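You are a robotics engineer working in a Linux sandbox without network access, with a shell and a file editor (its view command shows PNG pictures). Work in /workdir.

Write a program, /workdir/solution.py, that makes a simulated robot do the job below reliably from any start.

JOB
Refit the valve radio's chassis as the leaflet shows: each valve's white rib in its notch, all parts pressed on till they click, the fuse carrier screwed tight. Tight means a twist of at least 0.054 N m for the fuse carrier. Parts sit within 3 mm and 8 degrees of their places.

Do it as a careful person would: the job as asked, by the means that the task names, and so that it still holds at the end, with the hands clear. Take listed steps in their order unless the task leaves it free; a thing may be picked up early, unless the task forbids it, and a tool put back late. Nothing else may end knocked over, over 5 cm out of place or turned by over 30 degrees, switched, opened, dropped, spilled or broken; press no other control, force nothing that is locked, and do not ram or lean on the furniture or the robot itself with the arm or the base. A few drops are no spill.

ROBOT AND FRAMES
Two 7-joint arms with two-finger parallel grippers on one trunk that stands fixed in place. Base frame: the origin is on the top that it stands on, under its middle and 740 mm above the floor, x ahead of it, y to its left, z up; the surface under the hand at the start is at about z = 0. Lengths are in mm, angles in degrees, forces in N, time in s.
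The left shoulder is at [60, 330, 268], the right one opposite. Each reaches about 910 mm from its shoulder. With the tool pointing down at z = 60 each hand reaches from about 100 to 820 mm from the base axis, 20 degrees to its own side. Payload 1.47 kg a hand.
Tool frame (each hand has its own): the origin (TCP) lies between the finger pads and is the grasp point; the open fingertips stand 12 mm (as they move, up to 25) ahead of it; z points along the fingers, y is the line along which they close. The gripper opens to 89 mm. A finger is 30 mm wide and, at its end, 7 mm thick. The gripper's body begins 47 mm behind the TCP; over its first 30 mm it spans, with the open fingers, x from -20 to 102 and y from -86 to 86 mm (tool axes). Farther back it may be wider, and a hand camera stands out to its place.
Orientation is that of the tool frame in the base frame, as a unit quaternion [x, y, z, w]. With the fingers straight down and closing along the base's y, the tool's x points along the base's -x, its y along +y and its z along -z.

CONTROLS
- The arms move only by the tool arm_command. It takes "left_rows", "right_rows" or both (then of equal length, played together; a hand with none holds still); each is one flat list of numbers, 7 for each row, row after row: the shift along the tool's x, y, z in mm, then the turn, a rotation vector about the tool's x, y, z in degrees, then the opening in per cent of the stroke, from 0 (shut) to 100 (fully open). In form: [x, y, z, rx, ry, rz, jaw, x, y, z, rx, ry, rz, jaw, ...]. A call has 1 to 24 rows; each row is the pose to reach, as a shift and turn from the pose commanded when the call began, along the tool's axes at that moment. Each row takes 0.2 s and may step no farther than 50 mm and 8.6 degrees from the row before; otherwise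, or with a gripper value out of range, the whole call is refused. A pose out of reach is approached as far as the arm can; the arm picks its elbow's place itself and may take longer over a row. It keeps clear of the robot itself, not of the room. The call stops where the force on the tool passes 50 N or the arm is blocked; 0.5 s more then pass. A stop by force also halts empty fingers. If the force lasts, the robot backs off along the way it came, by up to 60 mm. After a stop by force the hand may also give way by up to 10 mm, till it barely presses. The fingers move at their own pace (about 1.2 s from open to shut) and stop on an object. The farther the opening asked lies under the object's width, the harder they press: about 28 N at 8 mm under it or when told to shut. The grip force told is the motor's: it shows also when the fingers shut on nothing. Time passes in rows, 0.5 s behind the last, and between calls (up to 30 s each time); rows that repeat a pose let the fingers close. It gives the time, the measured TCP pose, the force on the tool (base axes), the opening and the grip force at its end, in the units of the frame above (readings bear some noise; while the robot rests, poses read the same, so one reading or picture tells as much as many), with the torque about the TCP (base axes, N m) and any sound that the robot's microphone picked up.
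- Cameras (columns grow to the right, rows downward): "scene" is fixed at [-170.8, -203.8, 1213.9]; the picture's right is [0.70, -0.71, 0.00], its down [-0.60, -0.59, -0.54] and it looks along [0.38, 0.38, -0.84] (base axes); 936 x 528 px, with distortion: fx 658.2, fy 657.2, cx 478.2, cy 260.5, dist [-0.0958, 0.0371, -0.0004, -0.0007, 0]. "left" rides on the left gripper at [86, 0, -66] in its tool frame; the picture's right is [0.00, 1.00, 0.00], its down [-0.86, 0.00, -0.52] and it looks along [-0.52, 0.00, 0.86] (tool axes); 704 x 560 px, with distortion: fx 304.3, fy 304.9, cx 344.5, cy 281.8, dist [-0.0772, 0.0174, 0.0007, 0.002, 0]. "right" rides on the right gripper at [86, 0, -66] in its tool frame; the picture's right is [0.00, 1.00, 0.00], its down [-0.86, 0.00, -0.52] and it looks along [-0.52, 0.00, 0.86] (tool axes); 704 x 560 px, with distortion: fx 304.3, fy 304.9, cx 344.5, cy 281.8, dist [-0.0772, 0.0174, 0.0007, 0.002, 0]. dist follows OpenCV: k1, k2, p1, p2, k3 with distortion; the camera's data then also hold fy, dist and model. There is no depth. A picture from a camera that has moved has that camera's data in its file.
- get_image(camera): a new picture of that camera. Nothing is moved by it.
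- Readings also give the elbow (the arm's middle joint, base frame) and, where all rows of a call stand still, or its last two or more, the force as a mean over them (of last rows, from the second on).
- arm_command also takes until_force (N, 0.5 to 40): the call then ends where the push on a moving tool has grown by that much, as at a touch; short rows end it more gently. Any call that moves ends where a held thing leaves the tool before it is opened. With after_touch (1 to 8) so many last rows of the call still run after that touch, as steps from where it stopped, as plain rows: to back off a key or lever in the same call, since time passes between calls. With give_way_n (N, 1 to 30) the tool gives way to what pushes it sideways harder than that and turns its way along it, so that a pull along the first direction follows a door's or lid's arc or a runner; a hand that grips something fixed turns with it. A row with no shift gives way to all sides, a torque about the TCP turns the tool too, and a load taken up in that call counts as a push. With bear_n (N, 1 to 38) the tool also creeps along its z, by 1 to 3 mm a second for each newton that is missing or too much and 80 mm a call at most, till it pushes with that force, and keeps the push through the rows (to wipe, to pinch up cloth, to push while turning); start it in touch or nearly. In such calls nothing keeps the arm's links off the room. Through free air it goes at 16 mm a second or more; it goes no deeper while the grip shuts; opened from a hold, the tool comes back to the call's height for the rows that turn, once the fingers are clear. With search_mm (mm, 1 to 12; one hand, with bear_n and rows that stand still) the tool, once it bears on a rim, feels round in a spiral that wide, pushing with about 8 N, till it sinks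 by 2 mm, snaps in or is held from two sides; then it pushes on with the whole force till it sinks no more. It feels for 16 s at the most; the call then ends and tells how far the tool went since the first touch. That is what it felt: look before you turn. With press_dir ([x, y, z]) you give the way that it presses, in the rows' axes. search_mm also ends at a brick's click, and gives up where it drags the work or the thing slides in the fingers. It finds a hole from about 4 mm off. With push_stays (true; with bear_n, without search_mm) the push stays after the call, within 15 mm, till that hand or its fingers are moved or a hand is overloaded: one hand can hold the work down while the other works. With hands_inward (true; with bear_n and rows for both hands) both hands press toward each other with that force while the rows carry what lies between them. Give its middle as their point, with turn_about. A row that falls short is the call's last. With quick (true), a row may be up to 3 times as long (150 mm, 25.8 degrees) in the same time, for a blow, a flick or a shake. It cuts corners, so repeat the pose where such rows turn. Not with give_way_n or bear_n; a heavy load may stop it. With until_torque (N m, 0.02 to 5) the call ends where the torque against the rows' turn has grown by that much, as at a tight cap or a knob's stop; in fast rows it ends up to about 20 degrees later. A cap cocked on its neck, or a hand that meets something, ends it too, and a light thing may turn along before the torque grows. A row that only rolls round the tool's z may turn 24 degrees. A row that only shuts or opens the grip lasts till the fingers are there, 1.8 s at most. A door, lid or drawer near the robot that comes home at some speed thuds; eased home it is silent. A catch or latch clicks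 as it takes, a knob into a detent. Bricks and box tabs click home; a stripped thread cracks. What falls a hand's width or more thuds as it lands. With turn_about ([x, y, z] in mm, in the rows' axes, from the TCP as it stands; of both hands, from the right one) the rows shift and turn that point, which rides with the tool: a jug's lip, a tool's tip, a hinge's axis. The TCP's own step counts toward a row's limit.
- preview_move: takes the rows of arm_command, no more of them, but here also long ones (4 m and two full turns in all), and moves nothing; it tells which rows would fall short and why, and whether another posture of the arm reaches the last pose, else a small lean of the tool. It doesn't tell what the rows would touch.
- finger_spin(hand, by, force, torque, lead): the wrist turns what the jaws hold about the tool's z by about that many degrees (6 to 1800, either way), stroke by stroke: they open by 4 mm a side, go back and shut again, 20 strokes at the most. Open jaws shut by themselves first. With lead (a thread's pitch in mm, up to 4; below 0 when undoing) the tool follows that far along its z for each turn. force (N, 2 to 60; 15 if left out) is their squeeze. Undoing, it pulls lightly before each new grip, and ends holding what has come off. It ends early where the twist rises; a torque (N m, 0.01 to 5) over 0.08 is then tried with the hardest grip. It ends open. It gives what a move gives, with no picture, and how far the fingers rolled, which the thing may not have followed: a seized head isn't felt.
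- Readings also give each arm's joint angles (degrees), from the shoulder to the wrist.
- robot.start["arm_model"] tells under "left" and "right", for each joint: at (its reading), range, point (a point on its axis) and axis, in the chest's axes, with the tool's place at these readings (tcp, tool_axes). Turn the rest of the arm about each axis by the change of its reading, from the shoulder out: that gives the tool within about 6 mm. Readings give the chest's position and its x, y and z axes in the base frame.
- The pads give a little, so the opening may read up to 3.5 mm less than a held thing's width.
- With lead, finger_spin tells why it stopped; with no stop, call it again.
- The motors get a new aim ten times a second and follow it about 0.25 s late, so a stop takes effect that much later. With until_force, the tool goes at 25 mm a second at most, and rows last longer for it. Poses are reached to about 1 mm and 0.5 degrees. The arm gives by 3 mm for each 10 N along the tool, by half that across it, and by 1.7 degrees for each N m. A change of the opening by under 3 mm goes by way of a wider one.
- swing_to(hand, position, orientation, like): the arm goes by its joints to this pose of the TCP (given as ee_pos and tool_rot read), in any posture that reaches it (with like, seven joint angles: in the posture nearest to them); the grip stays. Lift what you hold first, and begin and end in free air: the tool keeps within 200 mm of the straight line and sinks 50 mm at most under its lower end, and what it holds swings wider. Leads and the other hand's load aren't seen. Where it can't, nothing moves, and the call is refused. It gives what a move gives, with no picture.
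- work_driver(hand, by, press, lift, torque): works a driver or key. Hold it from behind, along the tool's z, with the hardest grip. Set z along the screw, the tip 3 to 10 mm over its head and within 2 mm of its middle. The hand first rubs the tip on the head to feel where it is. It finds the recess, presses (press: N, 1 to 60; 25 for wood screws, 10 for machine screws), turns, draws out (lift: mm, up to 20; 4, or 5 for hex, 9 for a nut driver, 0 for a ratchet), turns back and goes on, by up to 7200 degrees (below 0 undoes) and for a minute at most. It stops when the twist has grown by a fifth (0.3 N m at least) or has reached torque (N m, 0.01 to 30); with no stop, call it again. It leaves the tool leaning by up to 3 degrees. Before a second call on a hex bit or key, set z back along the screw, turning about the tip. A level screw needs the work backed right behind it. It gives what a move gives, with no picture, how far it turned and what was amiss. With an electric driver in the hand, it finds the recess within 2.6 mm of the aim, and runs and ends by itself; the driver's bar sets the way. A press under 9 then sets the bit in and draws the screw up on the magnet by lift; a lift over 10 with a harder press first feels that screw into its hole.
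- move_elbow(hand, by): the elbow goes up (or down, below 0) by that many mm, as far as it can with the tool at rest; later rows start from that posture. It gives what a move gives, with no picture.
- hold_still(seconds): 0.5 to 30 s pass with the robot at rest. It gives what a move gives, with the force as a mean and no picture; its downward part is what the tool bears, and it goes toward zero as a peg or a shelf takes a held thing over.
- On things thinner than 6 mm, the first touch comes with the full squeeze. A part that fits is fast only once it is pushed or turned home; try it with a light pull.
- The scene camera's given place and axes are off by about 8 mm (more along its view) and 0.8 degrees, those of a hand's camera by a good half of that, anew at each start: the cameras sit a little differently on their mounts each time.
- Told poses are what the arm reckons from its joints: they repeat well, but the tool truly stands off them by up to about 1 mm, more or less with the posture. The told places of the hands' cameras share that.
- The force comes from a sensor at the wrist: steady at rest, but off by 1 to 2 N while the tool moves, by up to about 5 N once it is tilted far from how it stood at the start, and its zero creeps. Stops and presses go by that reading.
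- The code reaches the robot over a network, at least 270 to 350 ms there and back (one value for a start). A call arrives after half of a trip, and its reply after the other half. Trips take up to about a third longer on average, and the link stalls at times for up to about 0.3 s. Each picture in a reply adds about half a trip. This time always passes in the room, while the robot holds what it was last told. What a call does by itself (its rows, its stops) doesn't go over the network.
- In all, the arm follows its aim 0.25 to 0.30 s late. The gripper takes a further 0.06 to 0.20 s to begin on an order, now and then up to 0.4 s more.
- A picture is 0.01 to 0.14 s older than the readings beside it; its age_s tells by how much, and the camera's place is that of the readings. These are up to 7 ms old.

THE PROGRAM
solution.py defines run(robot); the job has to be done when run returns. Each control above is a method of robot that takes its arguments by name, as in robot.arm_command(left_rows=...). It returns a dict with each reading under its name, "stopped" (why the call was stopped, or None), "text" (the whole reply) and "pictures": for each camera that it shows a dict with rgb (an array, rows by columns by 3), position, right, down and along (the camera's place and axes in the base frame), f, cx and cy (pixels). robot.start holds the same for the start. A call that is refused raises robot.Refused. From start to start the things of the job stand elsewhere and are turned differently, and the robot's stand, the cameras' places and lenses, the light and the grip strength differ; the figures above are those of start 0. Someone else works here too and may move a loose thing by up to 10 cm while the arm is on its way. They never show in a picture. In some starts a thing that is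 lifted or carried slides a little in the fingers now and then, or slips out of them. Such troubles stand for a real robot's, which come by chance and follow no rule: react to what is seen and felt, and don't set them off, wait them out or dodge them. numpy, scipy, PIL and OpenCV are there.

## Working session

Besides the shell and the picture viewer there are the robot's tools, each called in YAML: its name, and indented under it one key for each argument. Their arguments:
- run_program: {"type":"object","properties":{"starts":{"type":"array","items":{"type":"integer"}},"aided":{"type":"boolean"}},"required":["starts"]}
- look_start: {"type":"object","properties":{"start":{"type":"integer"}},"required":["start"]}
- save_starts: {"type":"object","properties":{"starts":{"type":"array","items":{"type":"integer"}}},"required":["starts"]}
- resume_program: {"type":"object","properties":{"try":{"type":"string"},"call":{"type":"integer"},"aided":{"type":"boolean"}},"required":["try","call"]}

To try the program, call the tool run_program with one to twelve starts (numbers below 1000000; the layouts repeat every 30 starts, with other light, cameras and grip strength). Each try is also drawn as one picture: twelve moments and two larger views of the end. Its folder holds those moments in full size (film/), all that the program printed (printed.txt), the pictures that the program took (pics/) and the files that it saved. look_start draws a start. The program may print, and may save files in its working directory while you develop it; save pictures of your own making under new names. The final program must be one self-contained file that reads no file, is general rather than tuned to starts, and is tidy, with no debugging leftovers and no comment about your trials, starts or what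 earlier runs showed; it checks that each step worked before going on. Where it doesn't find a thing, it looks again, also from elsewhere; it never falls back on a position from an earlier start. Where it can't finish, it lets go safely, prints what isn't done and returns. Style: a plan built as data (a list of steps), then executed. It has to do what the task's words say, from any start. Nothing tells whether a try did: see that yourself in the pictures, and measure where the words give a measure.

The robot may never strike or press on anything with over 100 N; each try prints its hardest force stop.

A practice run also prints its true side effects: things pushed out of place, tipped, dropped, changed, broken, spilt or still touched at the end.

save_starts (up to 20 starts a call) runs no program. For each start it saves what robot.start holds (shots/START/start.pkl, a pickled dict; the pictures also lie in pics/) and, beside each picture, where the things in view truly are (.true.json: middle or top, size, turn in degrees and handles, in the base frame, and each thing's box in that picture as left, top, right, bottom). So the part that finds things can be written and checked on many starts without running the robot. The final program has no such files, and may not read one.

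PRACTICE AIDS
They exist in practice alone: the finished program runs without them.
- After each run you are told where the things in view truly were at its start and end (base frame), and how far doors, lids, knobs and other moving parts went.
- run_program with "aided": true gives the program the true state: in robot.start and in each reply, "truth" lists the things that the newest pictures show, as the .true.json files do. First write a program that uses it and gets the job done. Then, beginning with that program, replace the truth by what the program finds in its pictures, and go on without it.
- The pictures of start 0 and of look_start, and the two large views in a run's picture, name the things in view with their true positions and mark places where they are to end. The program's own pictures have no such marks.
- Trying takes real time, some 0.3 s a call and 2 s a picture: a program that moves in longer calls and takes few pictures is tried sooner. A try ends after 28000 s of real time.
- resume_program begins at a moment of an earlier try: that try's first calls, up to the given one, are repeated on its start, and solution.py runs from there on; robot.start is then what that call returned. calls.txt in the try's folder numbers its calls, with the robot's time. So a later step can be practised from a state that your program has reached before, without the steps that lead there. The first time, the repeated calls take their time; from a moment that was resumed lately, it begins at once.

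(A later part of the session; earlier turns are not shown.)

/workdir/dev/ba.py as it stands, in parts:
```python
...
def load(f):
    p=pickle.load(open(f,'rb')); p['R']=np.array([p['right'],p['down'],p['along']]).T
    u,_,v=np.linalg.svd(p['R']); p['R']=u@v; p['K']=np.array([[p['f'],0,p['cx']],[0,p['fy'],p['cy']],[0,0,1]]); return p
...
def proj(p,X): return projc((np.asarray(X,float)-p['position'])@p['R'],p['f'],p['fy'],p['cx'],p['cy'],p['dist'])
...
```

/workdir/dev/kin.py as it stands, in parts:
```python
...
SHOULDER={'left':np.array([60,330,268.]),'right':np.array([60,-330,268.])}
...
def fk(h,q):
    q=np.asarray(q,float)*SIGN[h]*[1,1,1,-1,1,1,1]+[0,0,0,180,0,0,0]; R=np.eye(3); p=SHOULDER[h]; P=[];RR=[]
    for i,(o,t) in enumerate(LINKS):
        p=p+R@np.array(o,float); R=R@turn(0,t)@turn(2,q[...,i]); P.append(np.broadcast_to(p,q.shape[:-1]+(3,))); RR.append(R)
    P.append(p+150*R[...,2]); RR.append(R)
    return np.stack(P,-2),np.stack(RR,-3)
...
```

View /workdir/pics/t.png

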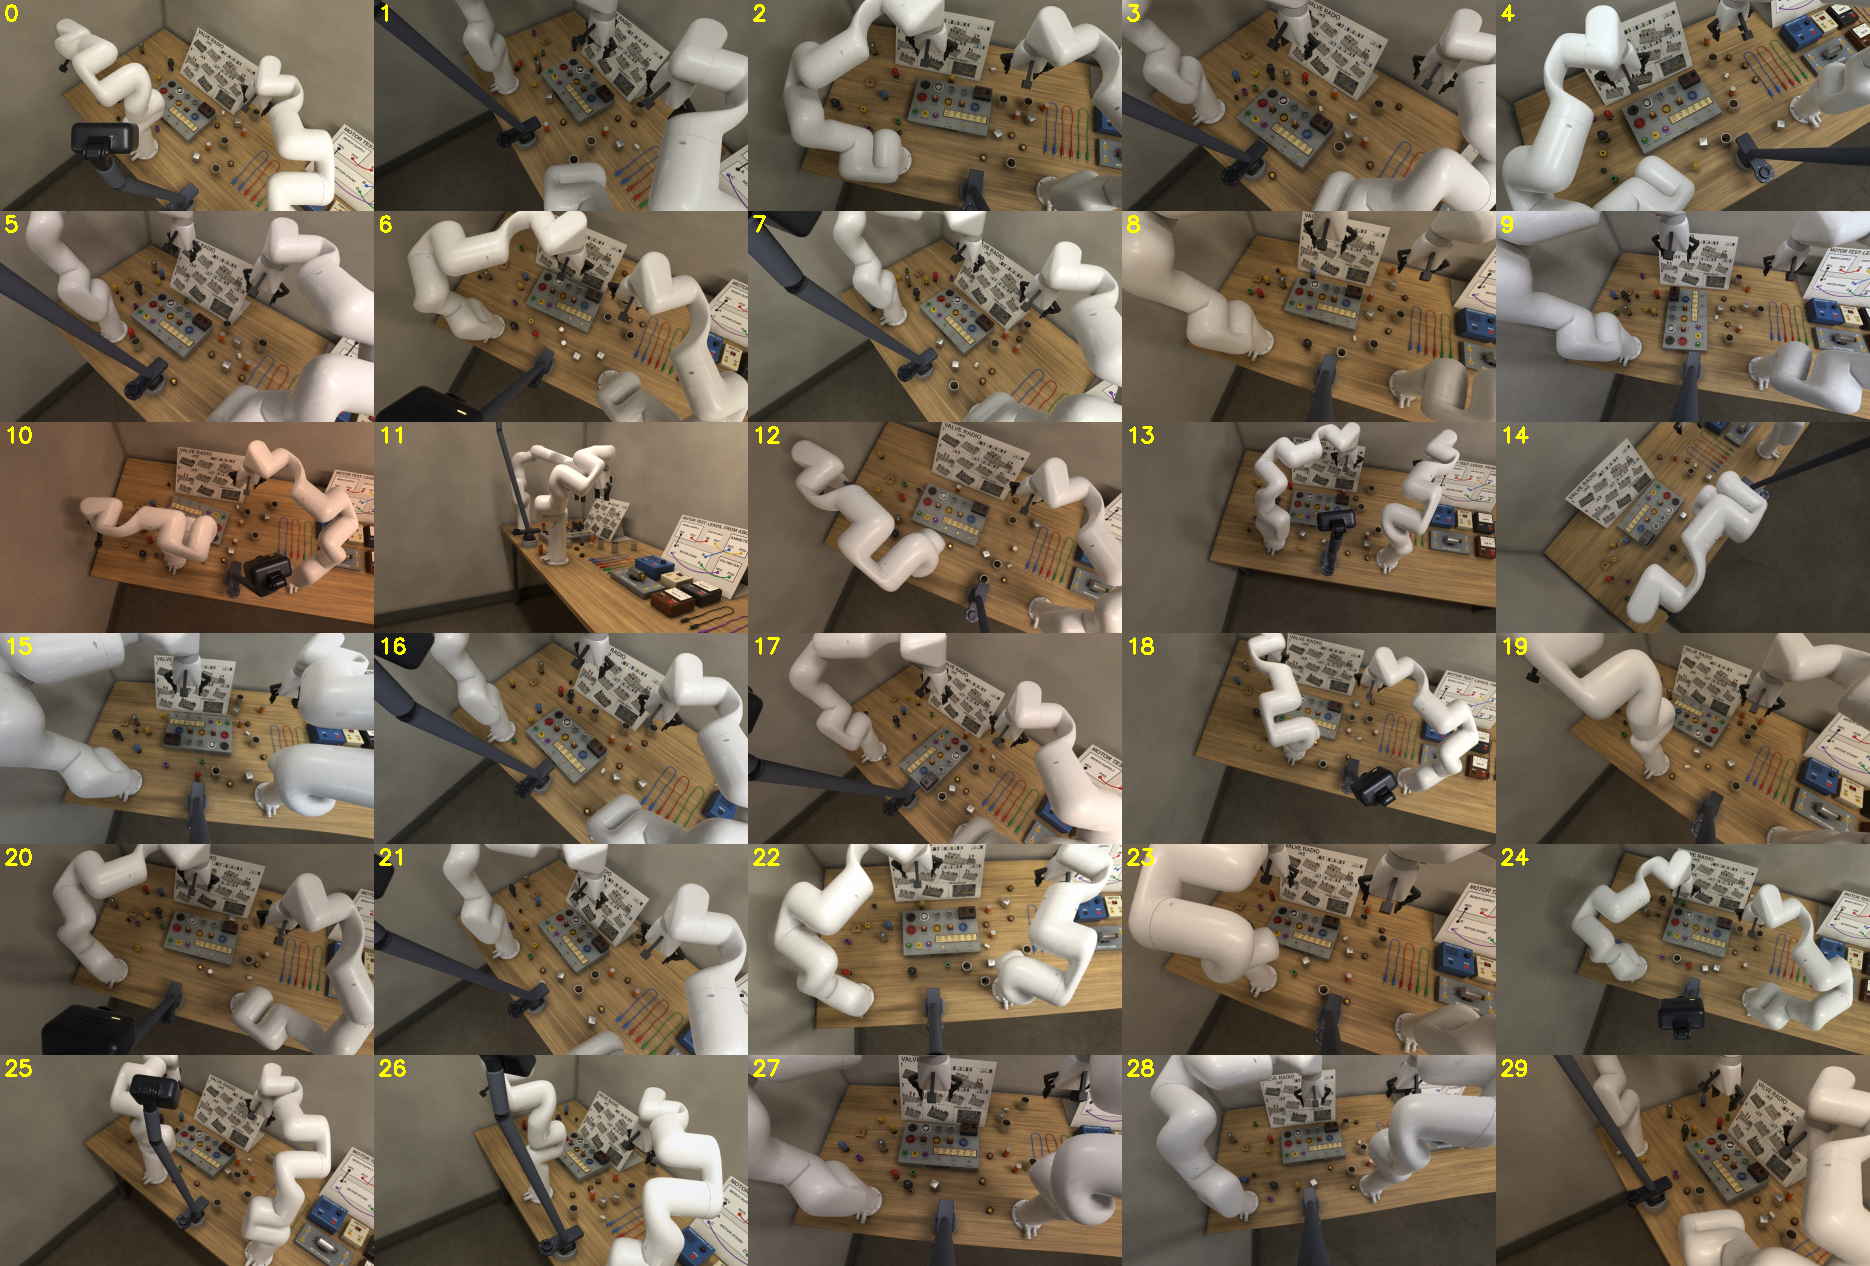

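```bash
cd /workdir; python3 - <<'E'
import pickle,re
for s in (8,38):
    C=pickle.load(open(f'runs/007_start{s}/calls.pkl','rb'))
    for i,(n,kw,o) in enumerate(C):
        h=kw.get('hand') or ('left' if 'left_rows' in kw else 'right')
        if 'heard' in o['text'] or 'until_force' in kw or 'search_mm' in kw:
            print(s,i+1,{k:v for k,v in kw.items() if 'rows' not in k},o[h+'_ee_pos'][2],re.findall('heard.*',o['text']))
print(C[26][2]['text']); print(C[26][2].keys()); print(C[31][2]['text']); print(C[8][2]['stopped'])
E
```

```text
8 10 {'until_force': 4} 85.4 []
8 11 {'bear_n': 12, 'search_mm': 3} 75.1 ['heard: snap']
8 27 {'until_force': 4} 87.7 []
8 28 {'bear_n': 12, 'search_mm': 3} 75.3 ['heard: snap']
8 44 {'until_force': 4} 119.3 ['heard: snap']
8 49 {} 116.0 ['heard: pop']
8 60 {'until_force': 4} 112.9 []
8 61 {'bear_n': 12, 'search_mm': 3} 103.8 ['heard: snap']
8 77 {'until_force': 4} 97.1 ['heard: snap']
38 9 {'until_force': 4} 102.1 []
38 10 {'bear_n': 12, 'search_mm': 3} 87.6 ['heard: snap']
38 15 {} 84.2 ['heard: pop']
38 26 {'until_force': 4} 131.8 []
38 27 {'bear_n': 12, 'search_mm': 3} 124.9 []
38 46 {'until_force': 4} 118.4 []
38 47 {'bear_n': 12, 'search_mm': 3} 110.8 ['heard: snap']
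38 63 {'until_force': 4} 129.0 ['heard: snap']
38 79 {'until_force': 4} 109.2 []
time: 69.2
left_ee_pos: [416.0, -45.4, 124.9]
left_tool_rot: [-0.701, 0.713, -0.007, -0.011]
left_wrist_force: [-0.2, 0.8, 1.0]
left_mean force: [-0.16, -0.41, 7.89]
left_moment: [-0.06, 0.05, 0.02]
left_opening: 18.7
left_finger_force: 27.7
left_joint angles: [47.5, 15.4, -1.4, 115.5, 2.1, 48.3, -46.1]
left_elbow: [147.9, 236.1, 537.0]
right_ee_pos: [350.1, -449.9, 399.8]
right_tool_rot: [-0.258, 0.966, 0.002, 0.002]
right_wrist_force: [0.2, 0.0, 0.0]
right_mean force: [0.08, 0.04, 0.15]
right_moment: [0.0, 0.02, 0.0]
right_opening: 88.8
right_finger_force: 0.1
right_joint angles: [-21.6, -29.8, -0.7, 116.3, -0.1, 93.4, 127.8]
right_elbow: [-33.0, -294.1, 547.9]
left joints allow a turn about the tool's z of: [130.0, -230.0]
the left tool went since the first touch: [0.1, 0.6, -0.3]
chest position: [0.0, -0.1, 267.9]
chest axes: [[1.0, 0.0, 0.0], [0.0, 1.0, 0.0], [0.0, 0.0, 1.0]]
head pan, tilt: [8.2, 62.0]
stopped in row 3 (left hand): it sank and bears again, or is held from two sides; the commanded pose is now the measured one
dict_keys(['stopped', 'text', 'time', 'left_ee_pos', 'left_tool_rot', 'left_wrist_force', 'left_mean force', 'left_moment', 'left_opening', 'left_finger_force', 'left_joint angles', 'left_elbow', 'right_ee_pos', 'right_tool_rot', 'right_wrist_force', 'right_mean force', 'right_moment', 'right_opening', 'right_finger_force', 'right_joint angles', 'right_elbow', "left joints allow a turn about the tool's z of", 'the left tool went since the first touch', 'chest position', 'chest axes', 'head pan, tilt', 'stopped in row 3 (left hand)'])
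time: 101.0
left_ee_pos: [416.6, -46.3, 116.9]
left_tool_rot: [0.858, -0.514, 0.005, 0.007]
left_wrist_force: [0.2, 0.5, 0.2]
left_mean force: [0.34, 0.55, 0.39]
left_moment: [-0.09, 0.04, 0.01]
left_opening: 28.3
left_finger_force: 0.0
left_joint angles: [23.4, 17.9, 24.4, 115.6, -9.0, 47.6, -9.2]
left_elbow: [176.1, 255.9, 532.0]
right_ee_pos: [350.1, -449.9, 399.8]
right_tool_rot: [-0.258, 0.966, 0.002, 0.002]
right_wrist_force: [0.1, -0.2, 0.4]
right_mean force: [-0.08, -0.12, 0.37]
right_moment: [0.03, 0.01, 0.0]
right_opening: 88.8
right_finger_force: 0.1
right_joint angles: [-21.6, -29.8, -0.7, 116.3, -0.1, 93.4, 127.8]
right_elbow: [-33.0, -294.1, 547.9]
chest position: [0.0, -0.1, 267.9]
chest axes: [[1.0, 0.0, 0.0], [0.0, 1.0, 0.0], [0.0, 0.0, 1.0]]
head pan, tilt: [8.2, 62.0]
fingers rolled: 151.0
strokes: 4
stopped: the twist at the wrist rose to the torque asked for
stopped in row 5 (left hand): the force on the tool changed by as much as was asked; the commanded pose now lies on the row's line, as far along as the tool got
```

```bash
cd /workdir; python3 - <<'E'
import pickle,json,glob,numpy as np,cv2
ims=[]
for s in range(30):
    d=pickle.load(open(f'shots/{s}/start.pkl','rb')); T={}
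    for f in glob.glob(f'shots/{s}/pics/*.true.json'):
        for t in json.load(open(f))['things']: T[(t['name'],tuple(t['centre']))]=t
    ch=[t for t in T.values() if 'chassis' in t['name']]
    im=np.full((300,450,3),255,'u1'); P=lambda x,y:(int(300-y*.3),int(240-x*.3))
    for y in (330,-330): cv2.circle(im,P(60,y),19,(0,0,0),-1); cv2.circle(im,P(60,y),int(210*.3),(200,200,200),1); cv2.circle(im,P(60,y),int(720*.3),(200,200,200),1)
    for t in T.values():
        if 'chassis' in t['name']:
            b=cv2.boxPoints(((t['centre'][0],t['centre'][1]),(350,215),t['yaw'])); cv2.polylines(im,[np.array([P(*p) for p in b])],1,(0,0,255))
        else: cv2.circle(im,P(*t['centre'][:2]),int(t['size'][0]*.15+1),(255,0,0) if 'valve' in t['name'] else (0,150,0),-1)
    for h in('left','right'): cv2.drawMarker(im,P(*d[h+'_ee_pos'][:2]),(255,0,255))
    c=d['pictures']['scene']['position']; cv2.line(im,P(0,0),P(c[0],c[1]),(0,120,255))
    cv2.putText(im,'%d n%d z%d'%(s,len(T),c[2]),(4,16),0,.55,(0,0,0),1); im[-1]=0; im[:,-1]=0; ims.append(im)
    print(s,ch[0]['centre'][:2] if ch else '',ch[0]['yaw'] if ch else '',np.round(c),d['left_ee_pos'],d['right_ee_pos'])
cv2.imwrite('pics/t.png',np.vstack([np.hstack(ims[i:i+5]) for i in range(0,30,5)]))
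E
```

```text
0 [332.0, 370.0] -90.0 [-171. -204. 1214.] [68.6, 730.4, 267.2] [462.1, 25.2, 279.0]
1 [340.0, 100.0] -90.0 [ -81. -428.  922.] [389.6, 40.8, 312.4] [359.5, -292.1, 363.5]
2 [340.0, 150.0] -90.0 [ -90.  120. 1111.] [392.9, 244.0, 352.7] [385.8, -66.7, 353.1]
3 [209.0, 23.0] -89.0 [-112. -374.  961.] [317.8, 34.9, 368.0] [555.0, -356.7, 272.2]
4 [305.0, 175.0] -88.0 [ -74.  289. 1025.] [369.7, 278.7, 303.9] [379.0, -98.3, 296.2]
5 [264.0, 145.0] -91.0 [-153. -318.  859.] [421.8, 190.7, 307.3] [429.9, -172.0, 297.4]
6 [340.0, 50.0] -90.0 [   2. -107. 1098.] [389.3, 43.0, 320.5] [335.7, -201.6, 351.4]
7 [290.0, 100.0] -90.0 [-116. -277.  913.] [426.3, 180.3, 263.7] [432.6, -164.9, 290.8]
8 [340.0, 100.0] -90.0 [-97.  21. 778.] [377.0, 108.8, 347.2] [412.7, -209.7, 284.9]
9 [266.0, 69.0] 6.0 [-94.  11. 778.] [371.5, 125.1, 348.6] [416.9, -300.0, 279.8]
10 [301.0, 253.0] 81.0 [-285.  179. 1442.] [66.1, 623.5, 301.2] [389.7, 34.8, 354.0]
11 [291.0, 45.0] 1.0 [ -463. -1589.   533.] [389.0, 43.4, 278.3] [348.9, -303.8, 337.5]
12 [330.0, 270.0] -90.0 [  53.  214. 1158.] [200.3, 705.4, 313.6] [463.3, 4.0, 265.7]
13 [290.0, 100.0] -90.0 [-400.   15. 1453.] [462.7, -9.7, 281.7] [448.1, -419.7, 335.4]
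14 [368.0, 459.0] 91.0 [  61.  571. 1148.] [68.8, 730.5, 347.5] [461.5, 24.8, 267.3]
15 [358.0, 19.0] 89.0 [-91.   8. 780.] [383.9, 77.7, 304.7] [418.6, -332.4, 260.3]
16 [213.0, 41.0] -96.0 [-137. -286.  944.] [385.9, 67.0, 360.4] [405.0, -223.8, 284.8]
17 [259.0, 40.0] 178.0 [ -49. -256.  941.] [367.9, 133.8, 348.6] [421.2, -191.4, 288.8]
18 [280.0, 298.0] -92.0 [-218.  164. 1463.] [388.2, 509.8, 351.3] [390.1, 34.8, 325.0]
19 [387.0, 309.0] 89.0 [-99.  39. 783.] [68.5, 730.3, 358.3] [389.3, 38.2, 308.0]
20 [340.0, -50.0] -90.0 [ -52. -114. 1116.] [462.7, 7.9, 308.7] [334.8, -319.7, 359.4]
21 [353.0, 149.0] -95.0 [ -47. -289.  942.] [442.2, 135.4, 258.7] [407.3, -219.3, 322.7]
22 [340.0, -50.0] -90.0 [ -33.   -8. 1146.] [461.9, 29.2, 351.0] [410.9, -453.9, 342.1]
23 [340.0, 250.0] -90.0 [-96.  23. 779.] [401.7, 351.9, 266.4] [317.6, -40.6, 366.1]
24 [340.0, 55.0] -91.0 [-123.    2. 1407.] [430.4, 170.7, 278.9] [352.9, -169.6, 323.7]
25 [340.0, 250.0] -90.0 [-431. -341. 1187.] [374.6, 487.0, 298.8] [463.2, 5.1, 331.1]
26 [363.0, 461.0] -89.0 [-309. -462. 1005.] [67.7, 730.6, 315.1] [388.7, 53.1, 320.3]
27 [340.0, 50.0] -90.0 [-93.   6. 778.] [386.1, 64.8, 289.5] [431.5, -369.8, 292.5]
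28 [347.0, -52.0] -89.0 [-96.  -9. 776.] [456.7, -73.2, 236.5] [420.8, -483.2, 282.8]
29 [353.0, 5.0] -93.0 [-200. -563.  894.] [319.5, 26.0, 367.1] [346.3, -306.9, 348.7]
```

View /workdir/pics/t.png

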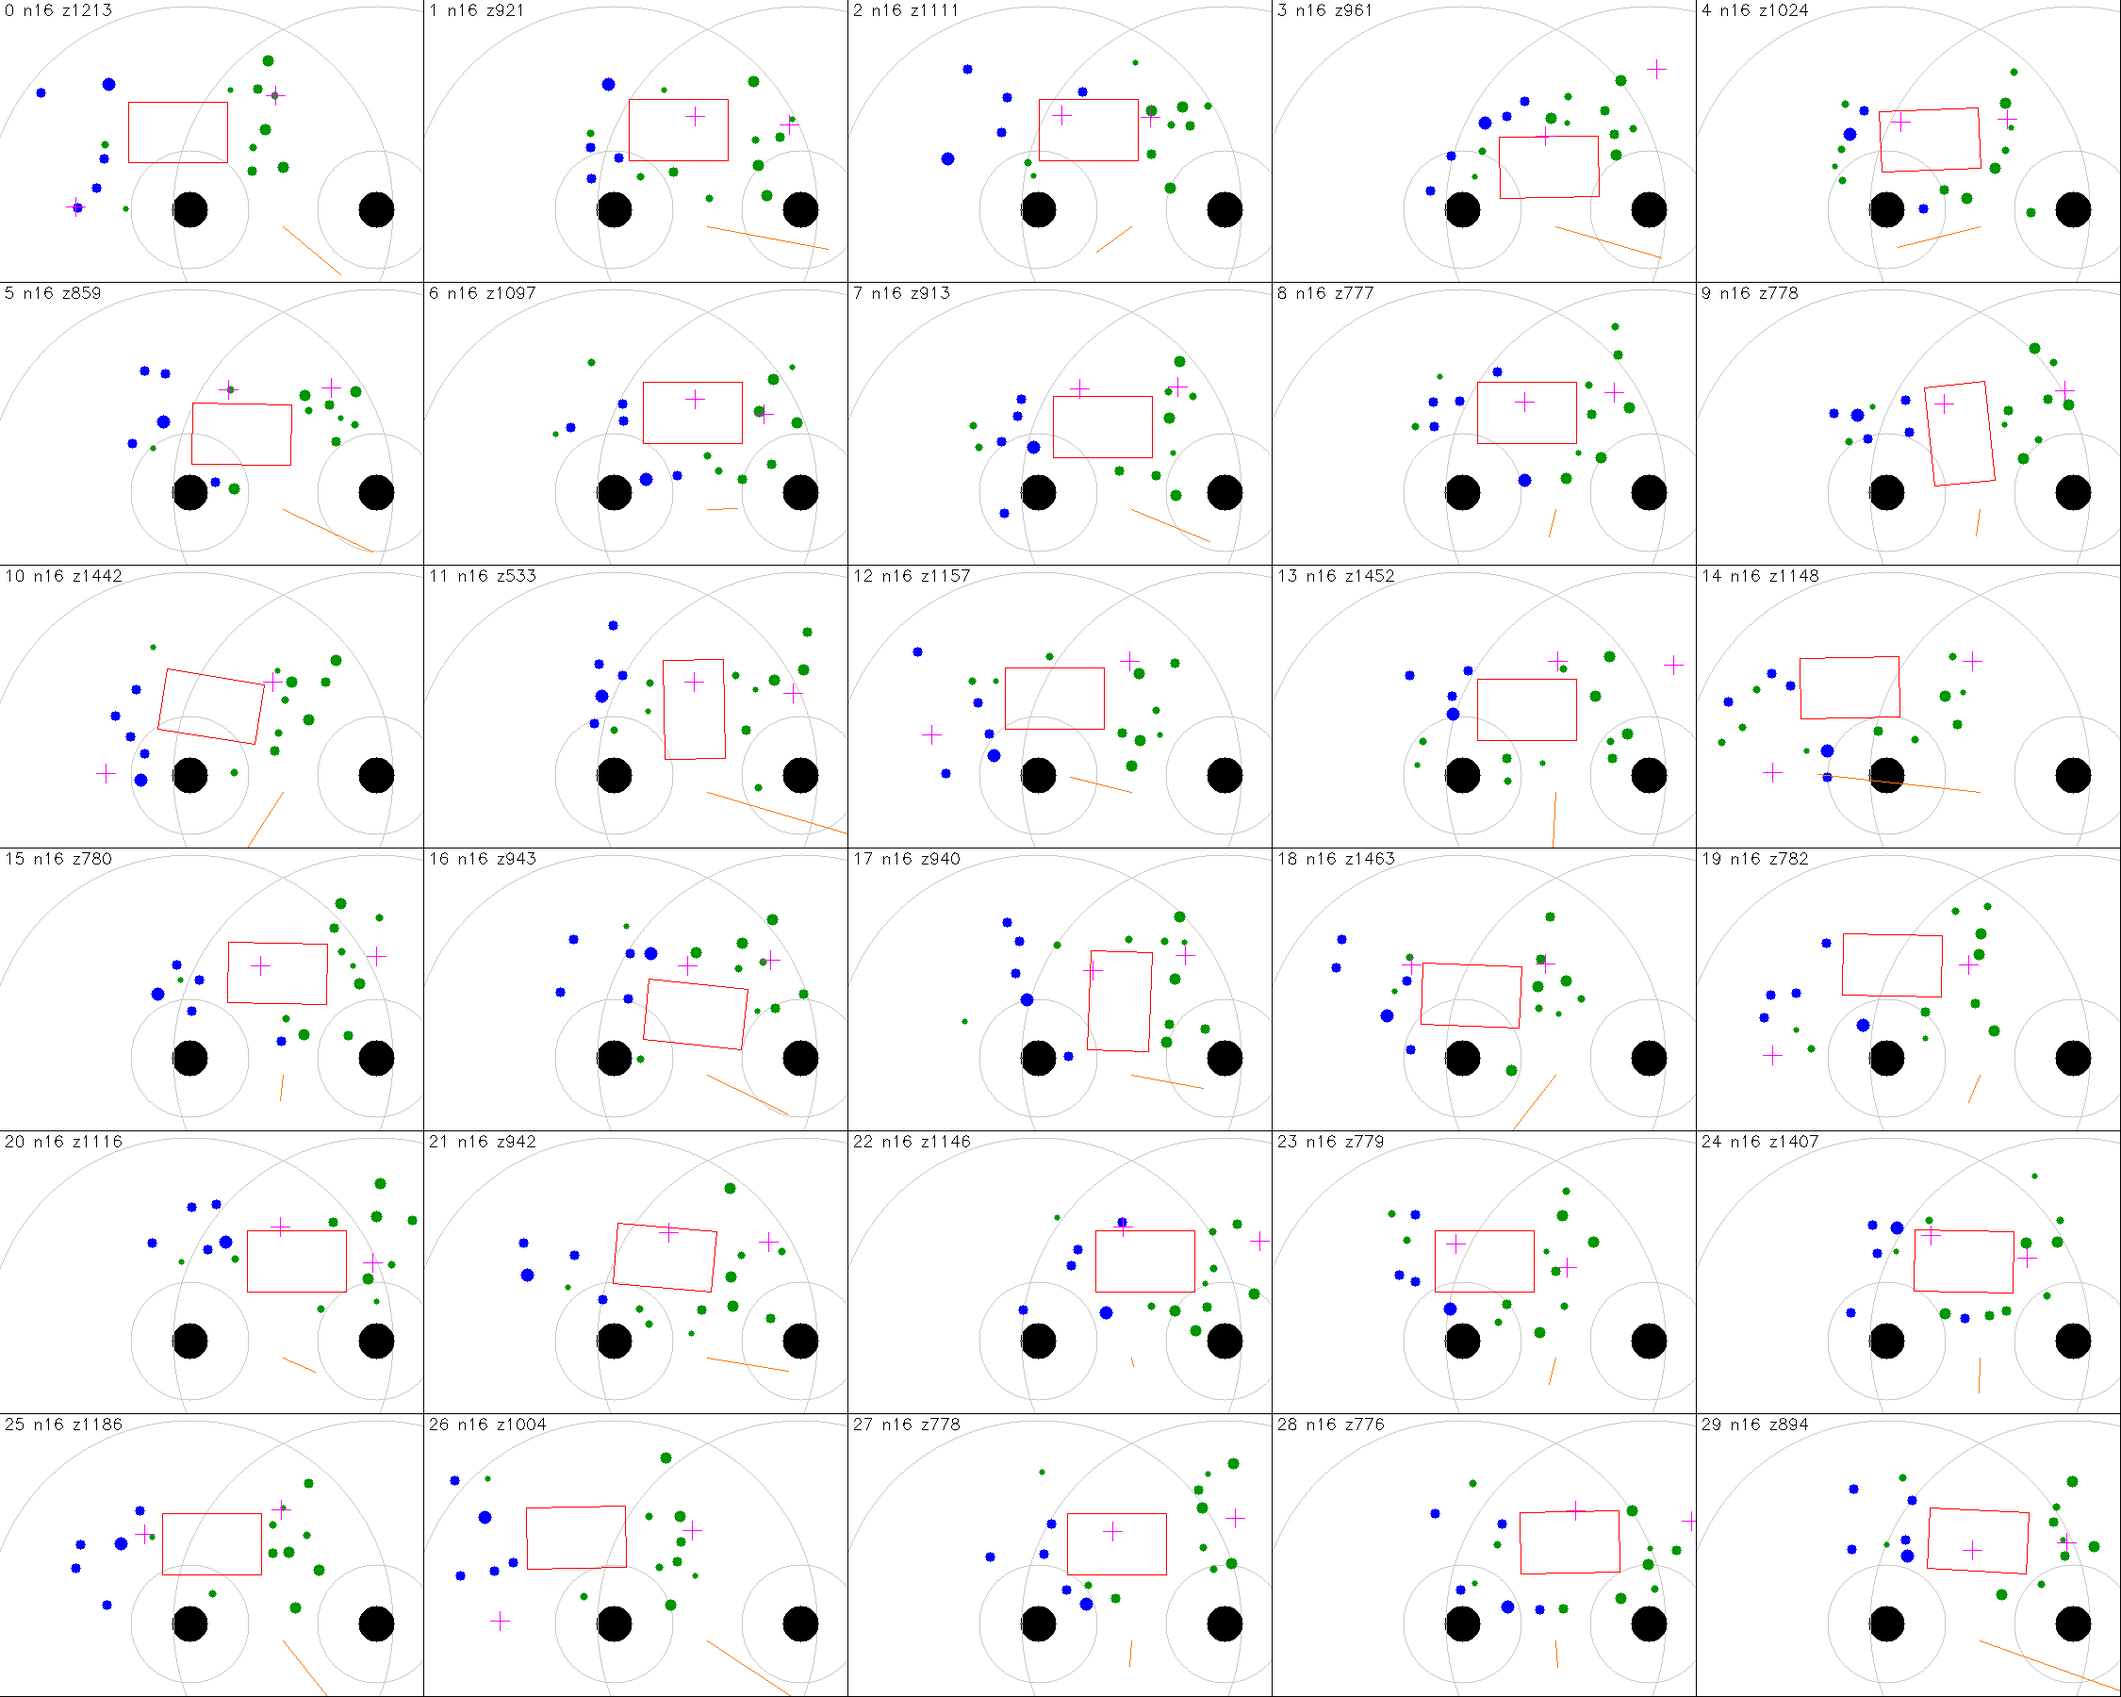

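```bash
cd /workdir; python3 - <<'E'
import sys; sys.path.insert(0,'dev')
from ba import *
ims=[]
for n,ax in [('g90_100',1),('g90_50',1),('g90_25',1),('g0_40',0)]:
    p=load(f'runs/007_start68/{n}.pkl'); t,R=pickle.load(open(f'runs/007_start68/{n}_r.pkl','rb'))
    Z,Y=np.meshgrid(np.arange(-200,40,.4),np.arange(-120,120,.4),indexing='ij')
    L=np.zeros(Z.shape+(3,)); L[...,2]=Z; L[...,ax]=Y
    if ax==1: L[...,0]=np.sign((p['position']-t)@R[:,0])*12
    uv=proj(p,t+L@R.T).astype('f4'); im=cv2.remap(p['rgb'],uv[...,0],uv[...,1],cv2.INTER_CUBIC)[:,:,::-1]
    im=np.ascontiguousarray((255*(im/255)**.5).astype('u1'))
    for v in range(-120,121,20): cv2.line(im,(int((v+120)/.4),0),(int((v+120)/.4),600),(0,255,255) if v else (0,0,255),1); cv2.putText(im,str(v),(int((v+120)/.4)+2,595),0,.4,(255,0,0))
    for v in range(-200,41,20): cv2.line(im,(0,int((v+200)/.4)),(600,int((v+200)/.4)),(0,255,255) if v else (0,0,255),1); cv2.putText(im,str(v),(2,int((v+200)/.4)-2),0,.4,(255,0,0))
    ims.append(im)
cv2.imwrite('pics/t.png',np.vstack([np.hstack(ims[:2]),np.hstack(ims[2:])]))
E
```

```text
(no output)
```

View /workdir/pics/t.png

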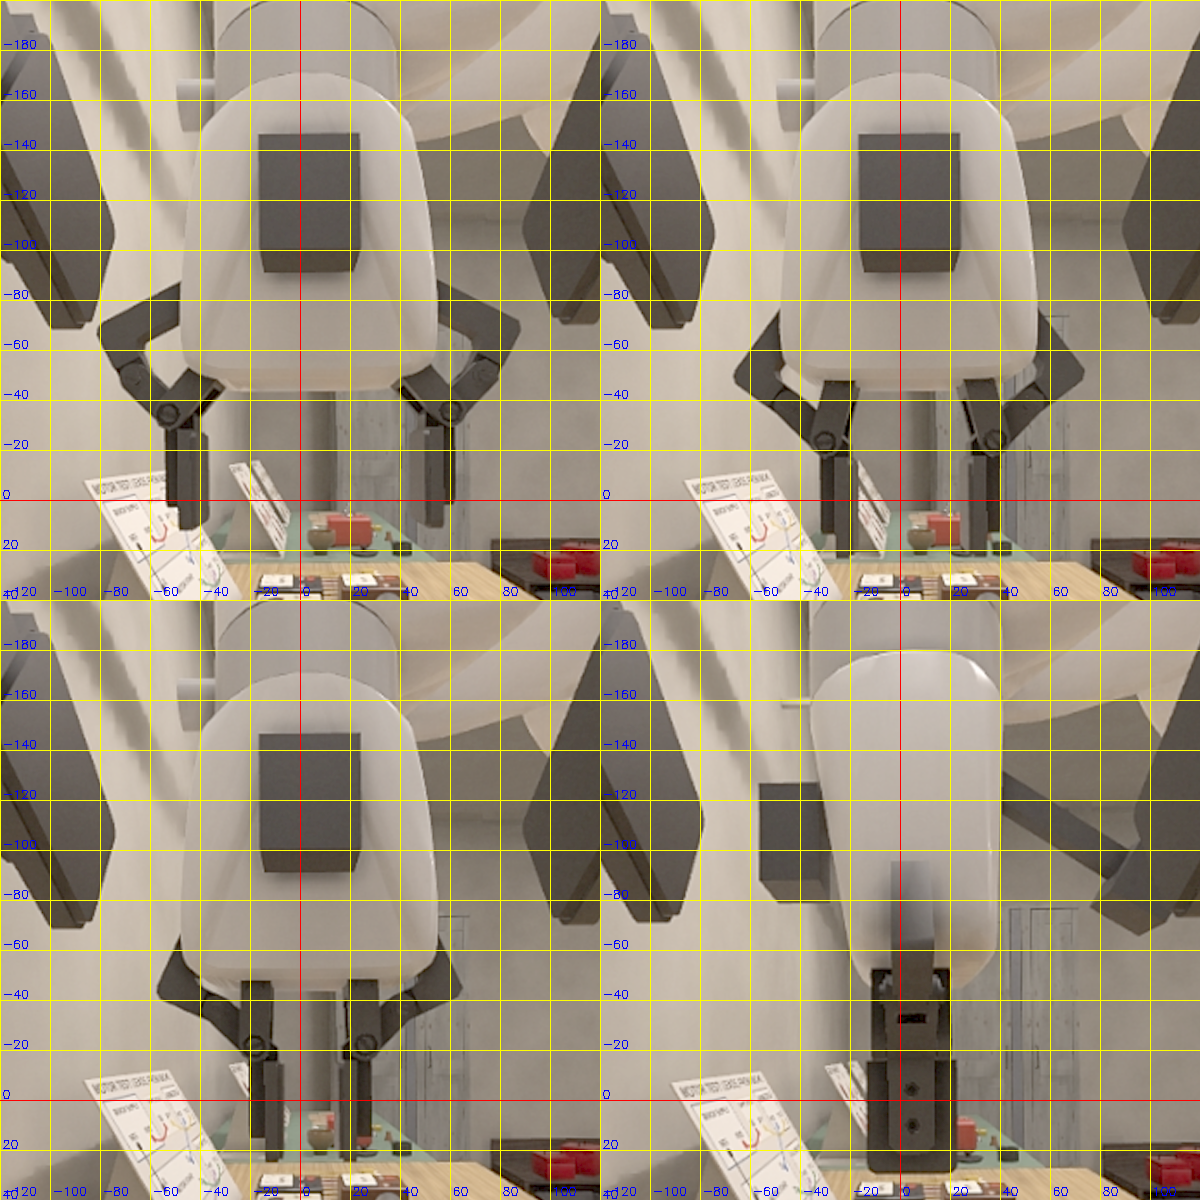

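```bash
cd /workdir; cat > dev/ov.py <<'E'
import sys; sys.path.insert(0,'dev')
from ba import *; from kin import *
BALLS=[(0,(0,0,-240),52),(0,(0,0,-180),50),(0,(0,0,-120),50),(0,(0,0,-60),52),(0,(0,0,0),56),(0,(0,55,0),58),
(1,(0,-55,50),50),(1,(0,-110,20),52),(1,(0,-170,0),50),(2,(0,0,-65),50),(2,(25,-30,-35),52),(2,(52,-45,0),54),(3,(0,0,-10),52),
(3,(45,-35,35),48),(3,(77,-90,10),48),(3,(77,-145,0),46),(4,(0,0,-150),45),(4,(0,35,-100),42),(4,(0,55,-50),40),(4,(0,45,0),48),(4,(0,0,0),46),
(5,(40,0,30),45),(5,(76,0,10),48),(5,(76,50,0),44),(6,(0,0,0),44)]
ims=[]
for s in (8,2,15,19,22,28):
    d=pickle.load(open(f'shots/{s}/start.pkl','rb')); p=dict(d['pictures']['scene']); p['R']=np.array([p['right'],p['down'],p['along']]).T
    im=p['rgb'][:,:,::-1].copy()
    for h in SHOULDER:
        P,R=fk(h,d[h+'_joint angles'])
        for i,o,r in BALLS:
            c=P[i]+R[i]@np.array(o,float); v=c-p['position']; v/=np.linalg.norm(v); a=np.cross(v,[1,0,0]); a/=np.linalg.norm(a); b=np.cross(v,a); t=np.linspace(0,6.28,30)[:,None]
            if v@p['along']<.65: continue
            cv2.polylines(im,[proj(p,c+r*(a*np.cos(t)+b*np.sin(t))).astype('i4')],1,[(0,0,255),(0,160,0),(255,0,0),(0,200,255),(255,0,255),(255,255,0),(0,0,0)][i],1,cv2.LINE_AA)
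    ims.append(im)
cv2.imwrite('pics/t.png',np.vstack([np.hstack(ims[i:i+2]) for i in (0,2,4)]))
E
python3 dev/ov.py
```

```text
(no output)
```

View /workdir/pics/t.png

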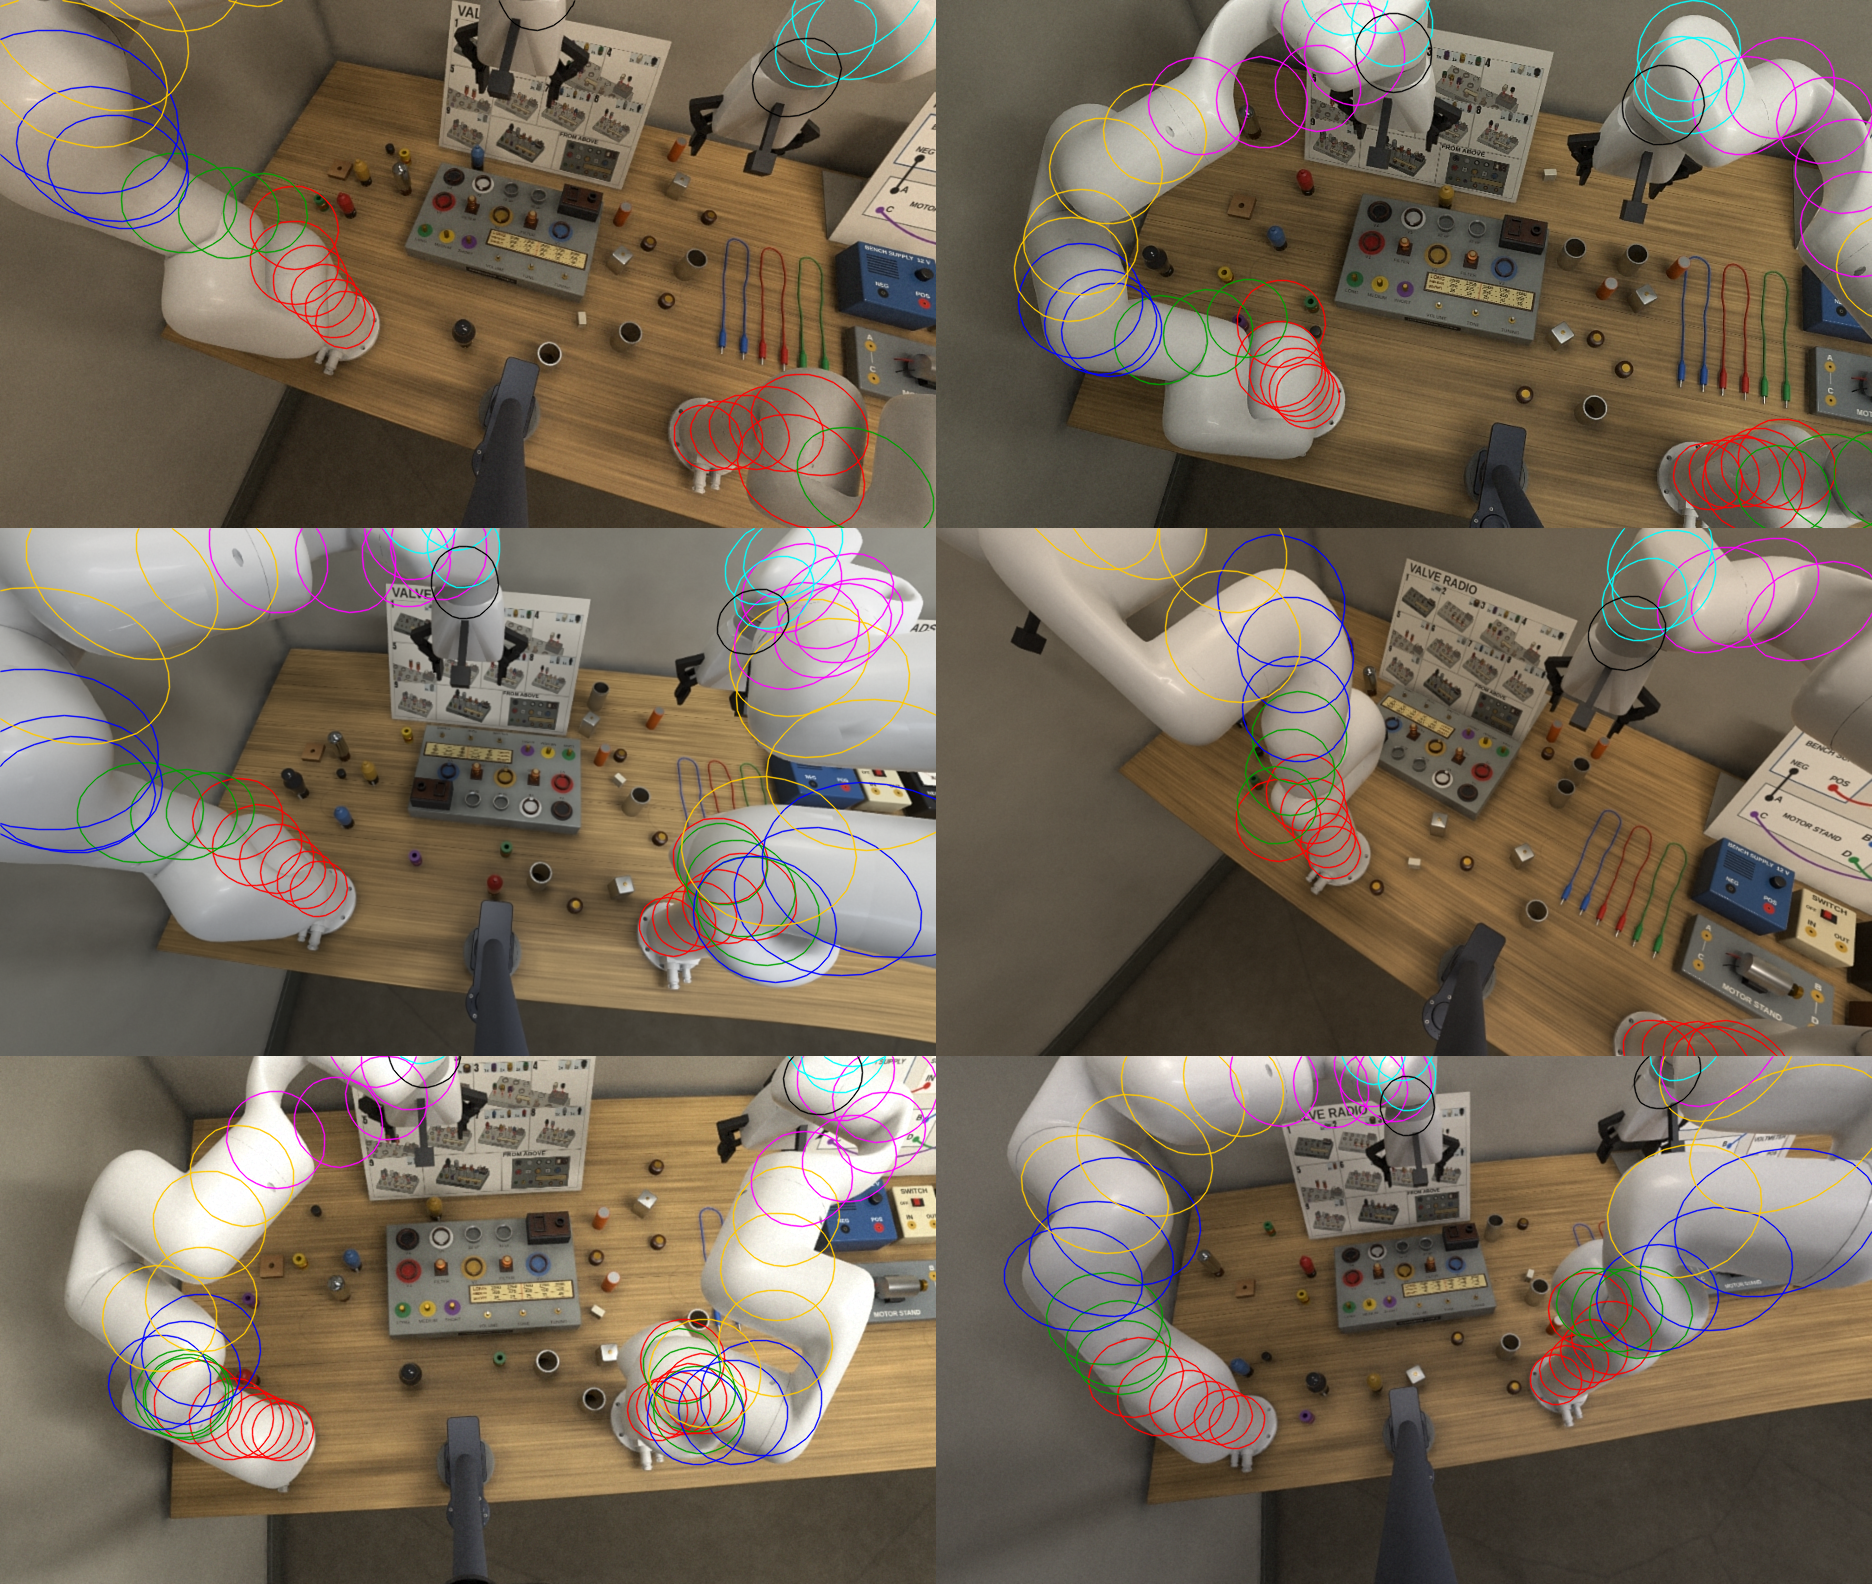

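```bash
cd /workdir; python3 - <<'E'
import re
s=open('dev/ov.py').read()
a=s.index('BALLS='); b=s.index('ims=[]')
s=s[:a]+'''BALLS=[(0,(0,0,-240),52),(0,(0,0,-180),48),(0,(0,0,-120),48),(0,(0,0,-60),48),(0,(0,0,0),52),(0,(0,55,0),52),(0,(0,95,0),50),
(1,(0,-55,90),48),(1,(0,-110,80),48),(1,(0,-130,35),50),(1,(0,-170,0),48),(2,(0,0,-65),48),(2,(25,0,-35),48),(2,(52,0,0),50),(2,(52,-50,0),50),(3,(0,0,90),48),
(3,(40,-50,80),44),(3,(70,-95,55),46),(3,(77,-130,10),44),(3,(77,-185,0),44),(4,(0,25,-110),34),(4,(0,60,-60),32),(4,(0,60,0),40),(4,(0,0,0),44),
(5,(35,0,-10),44),(5,(76,-10,0),46),(5,(76,45,0),42),(6,(0,0,0),42)]
'''+s[b:]
s=s.replace("c=P[i]+R[i]@np.array(o,float)","c=P[i]+R[i]@(np.array(o,float)*(1 if h=='right' else [1,1,-1] if i in(1,3,5) else [1,-1,1]))").replace("(8,2,15,19,22,28)","(13,2,24,19,22,18)")
open('dev/ov.py','w').write(s)
E
python3 dev/ov.py
```

```text
(no output)
```

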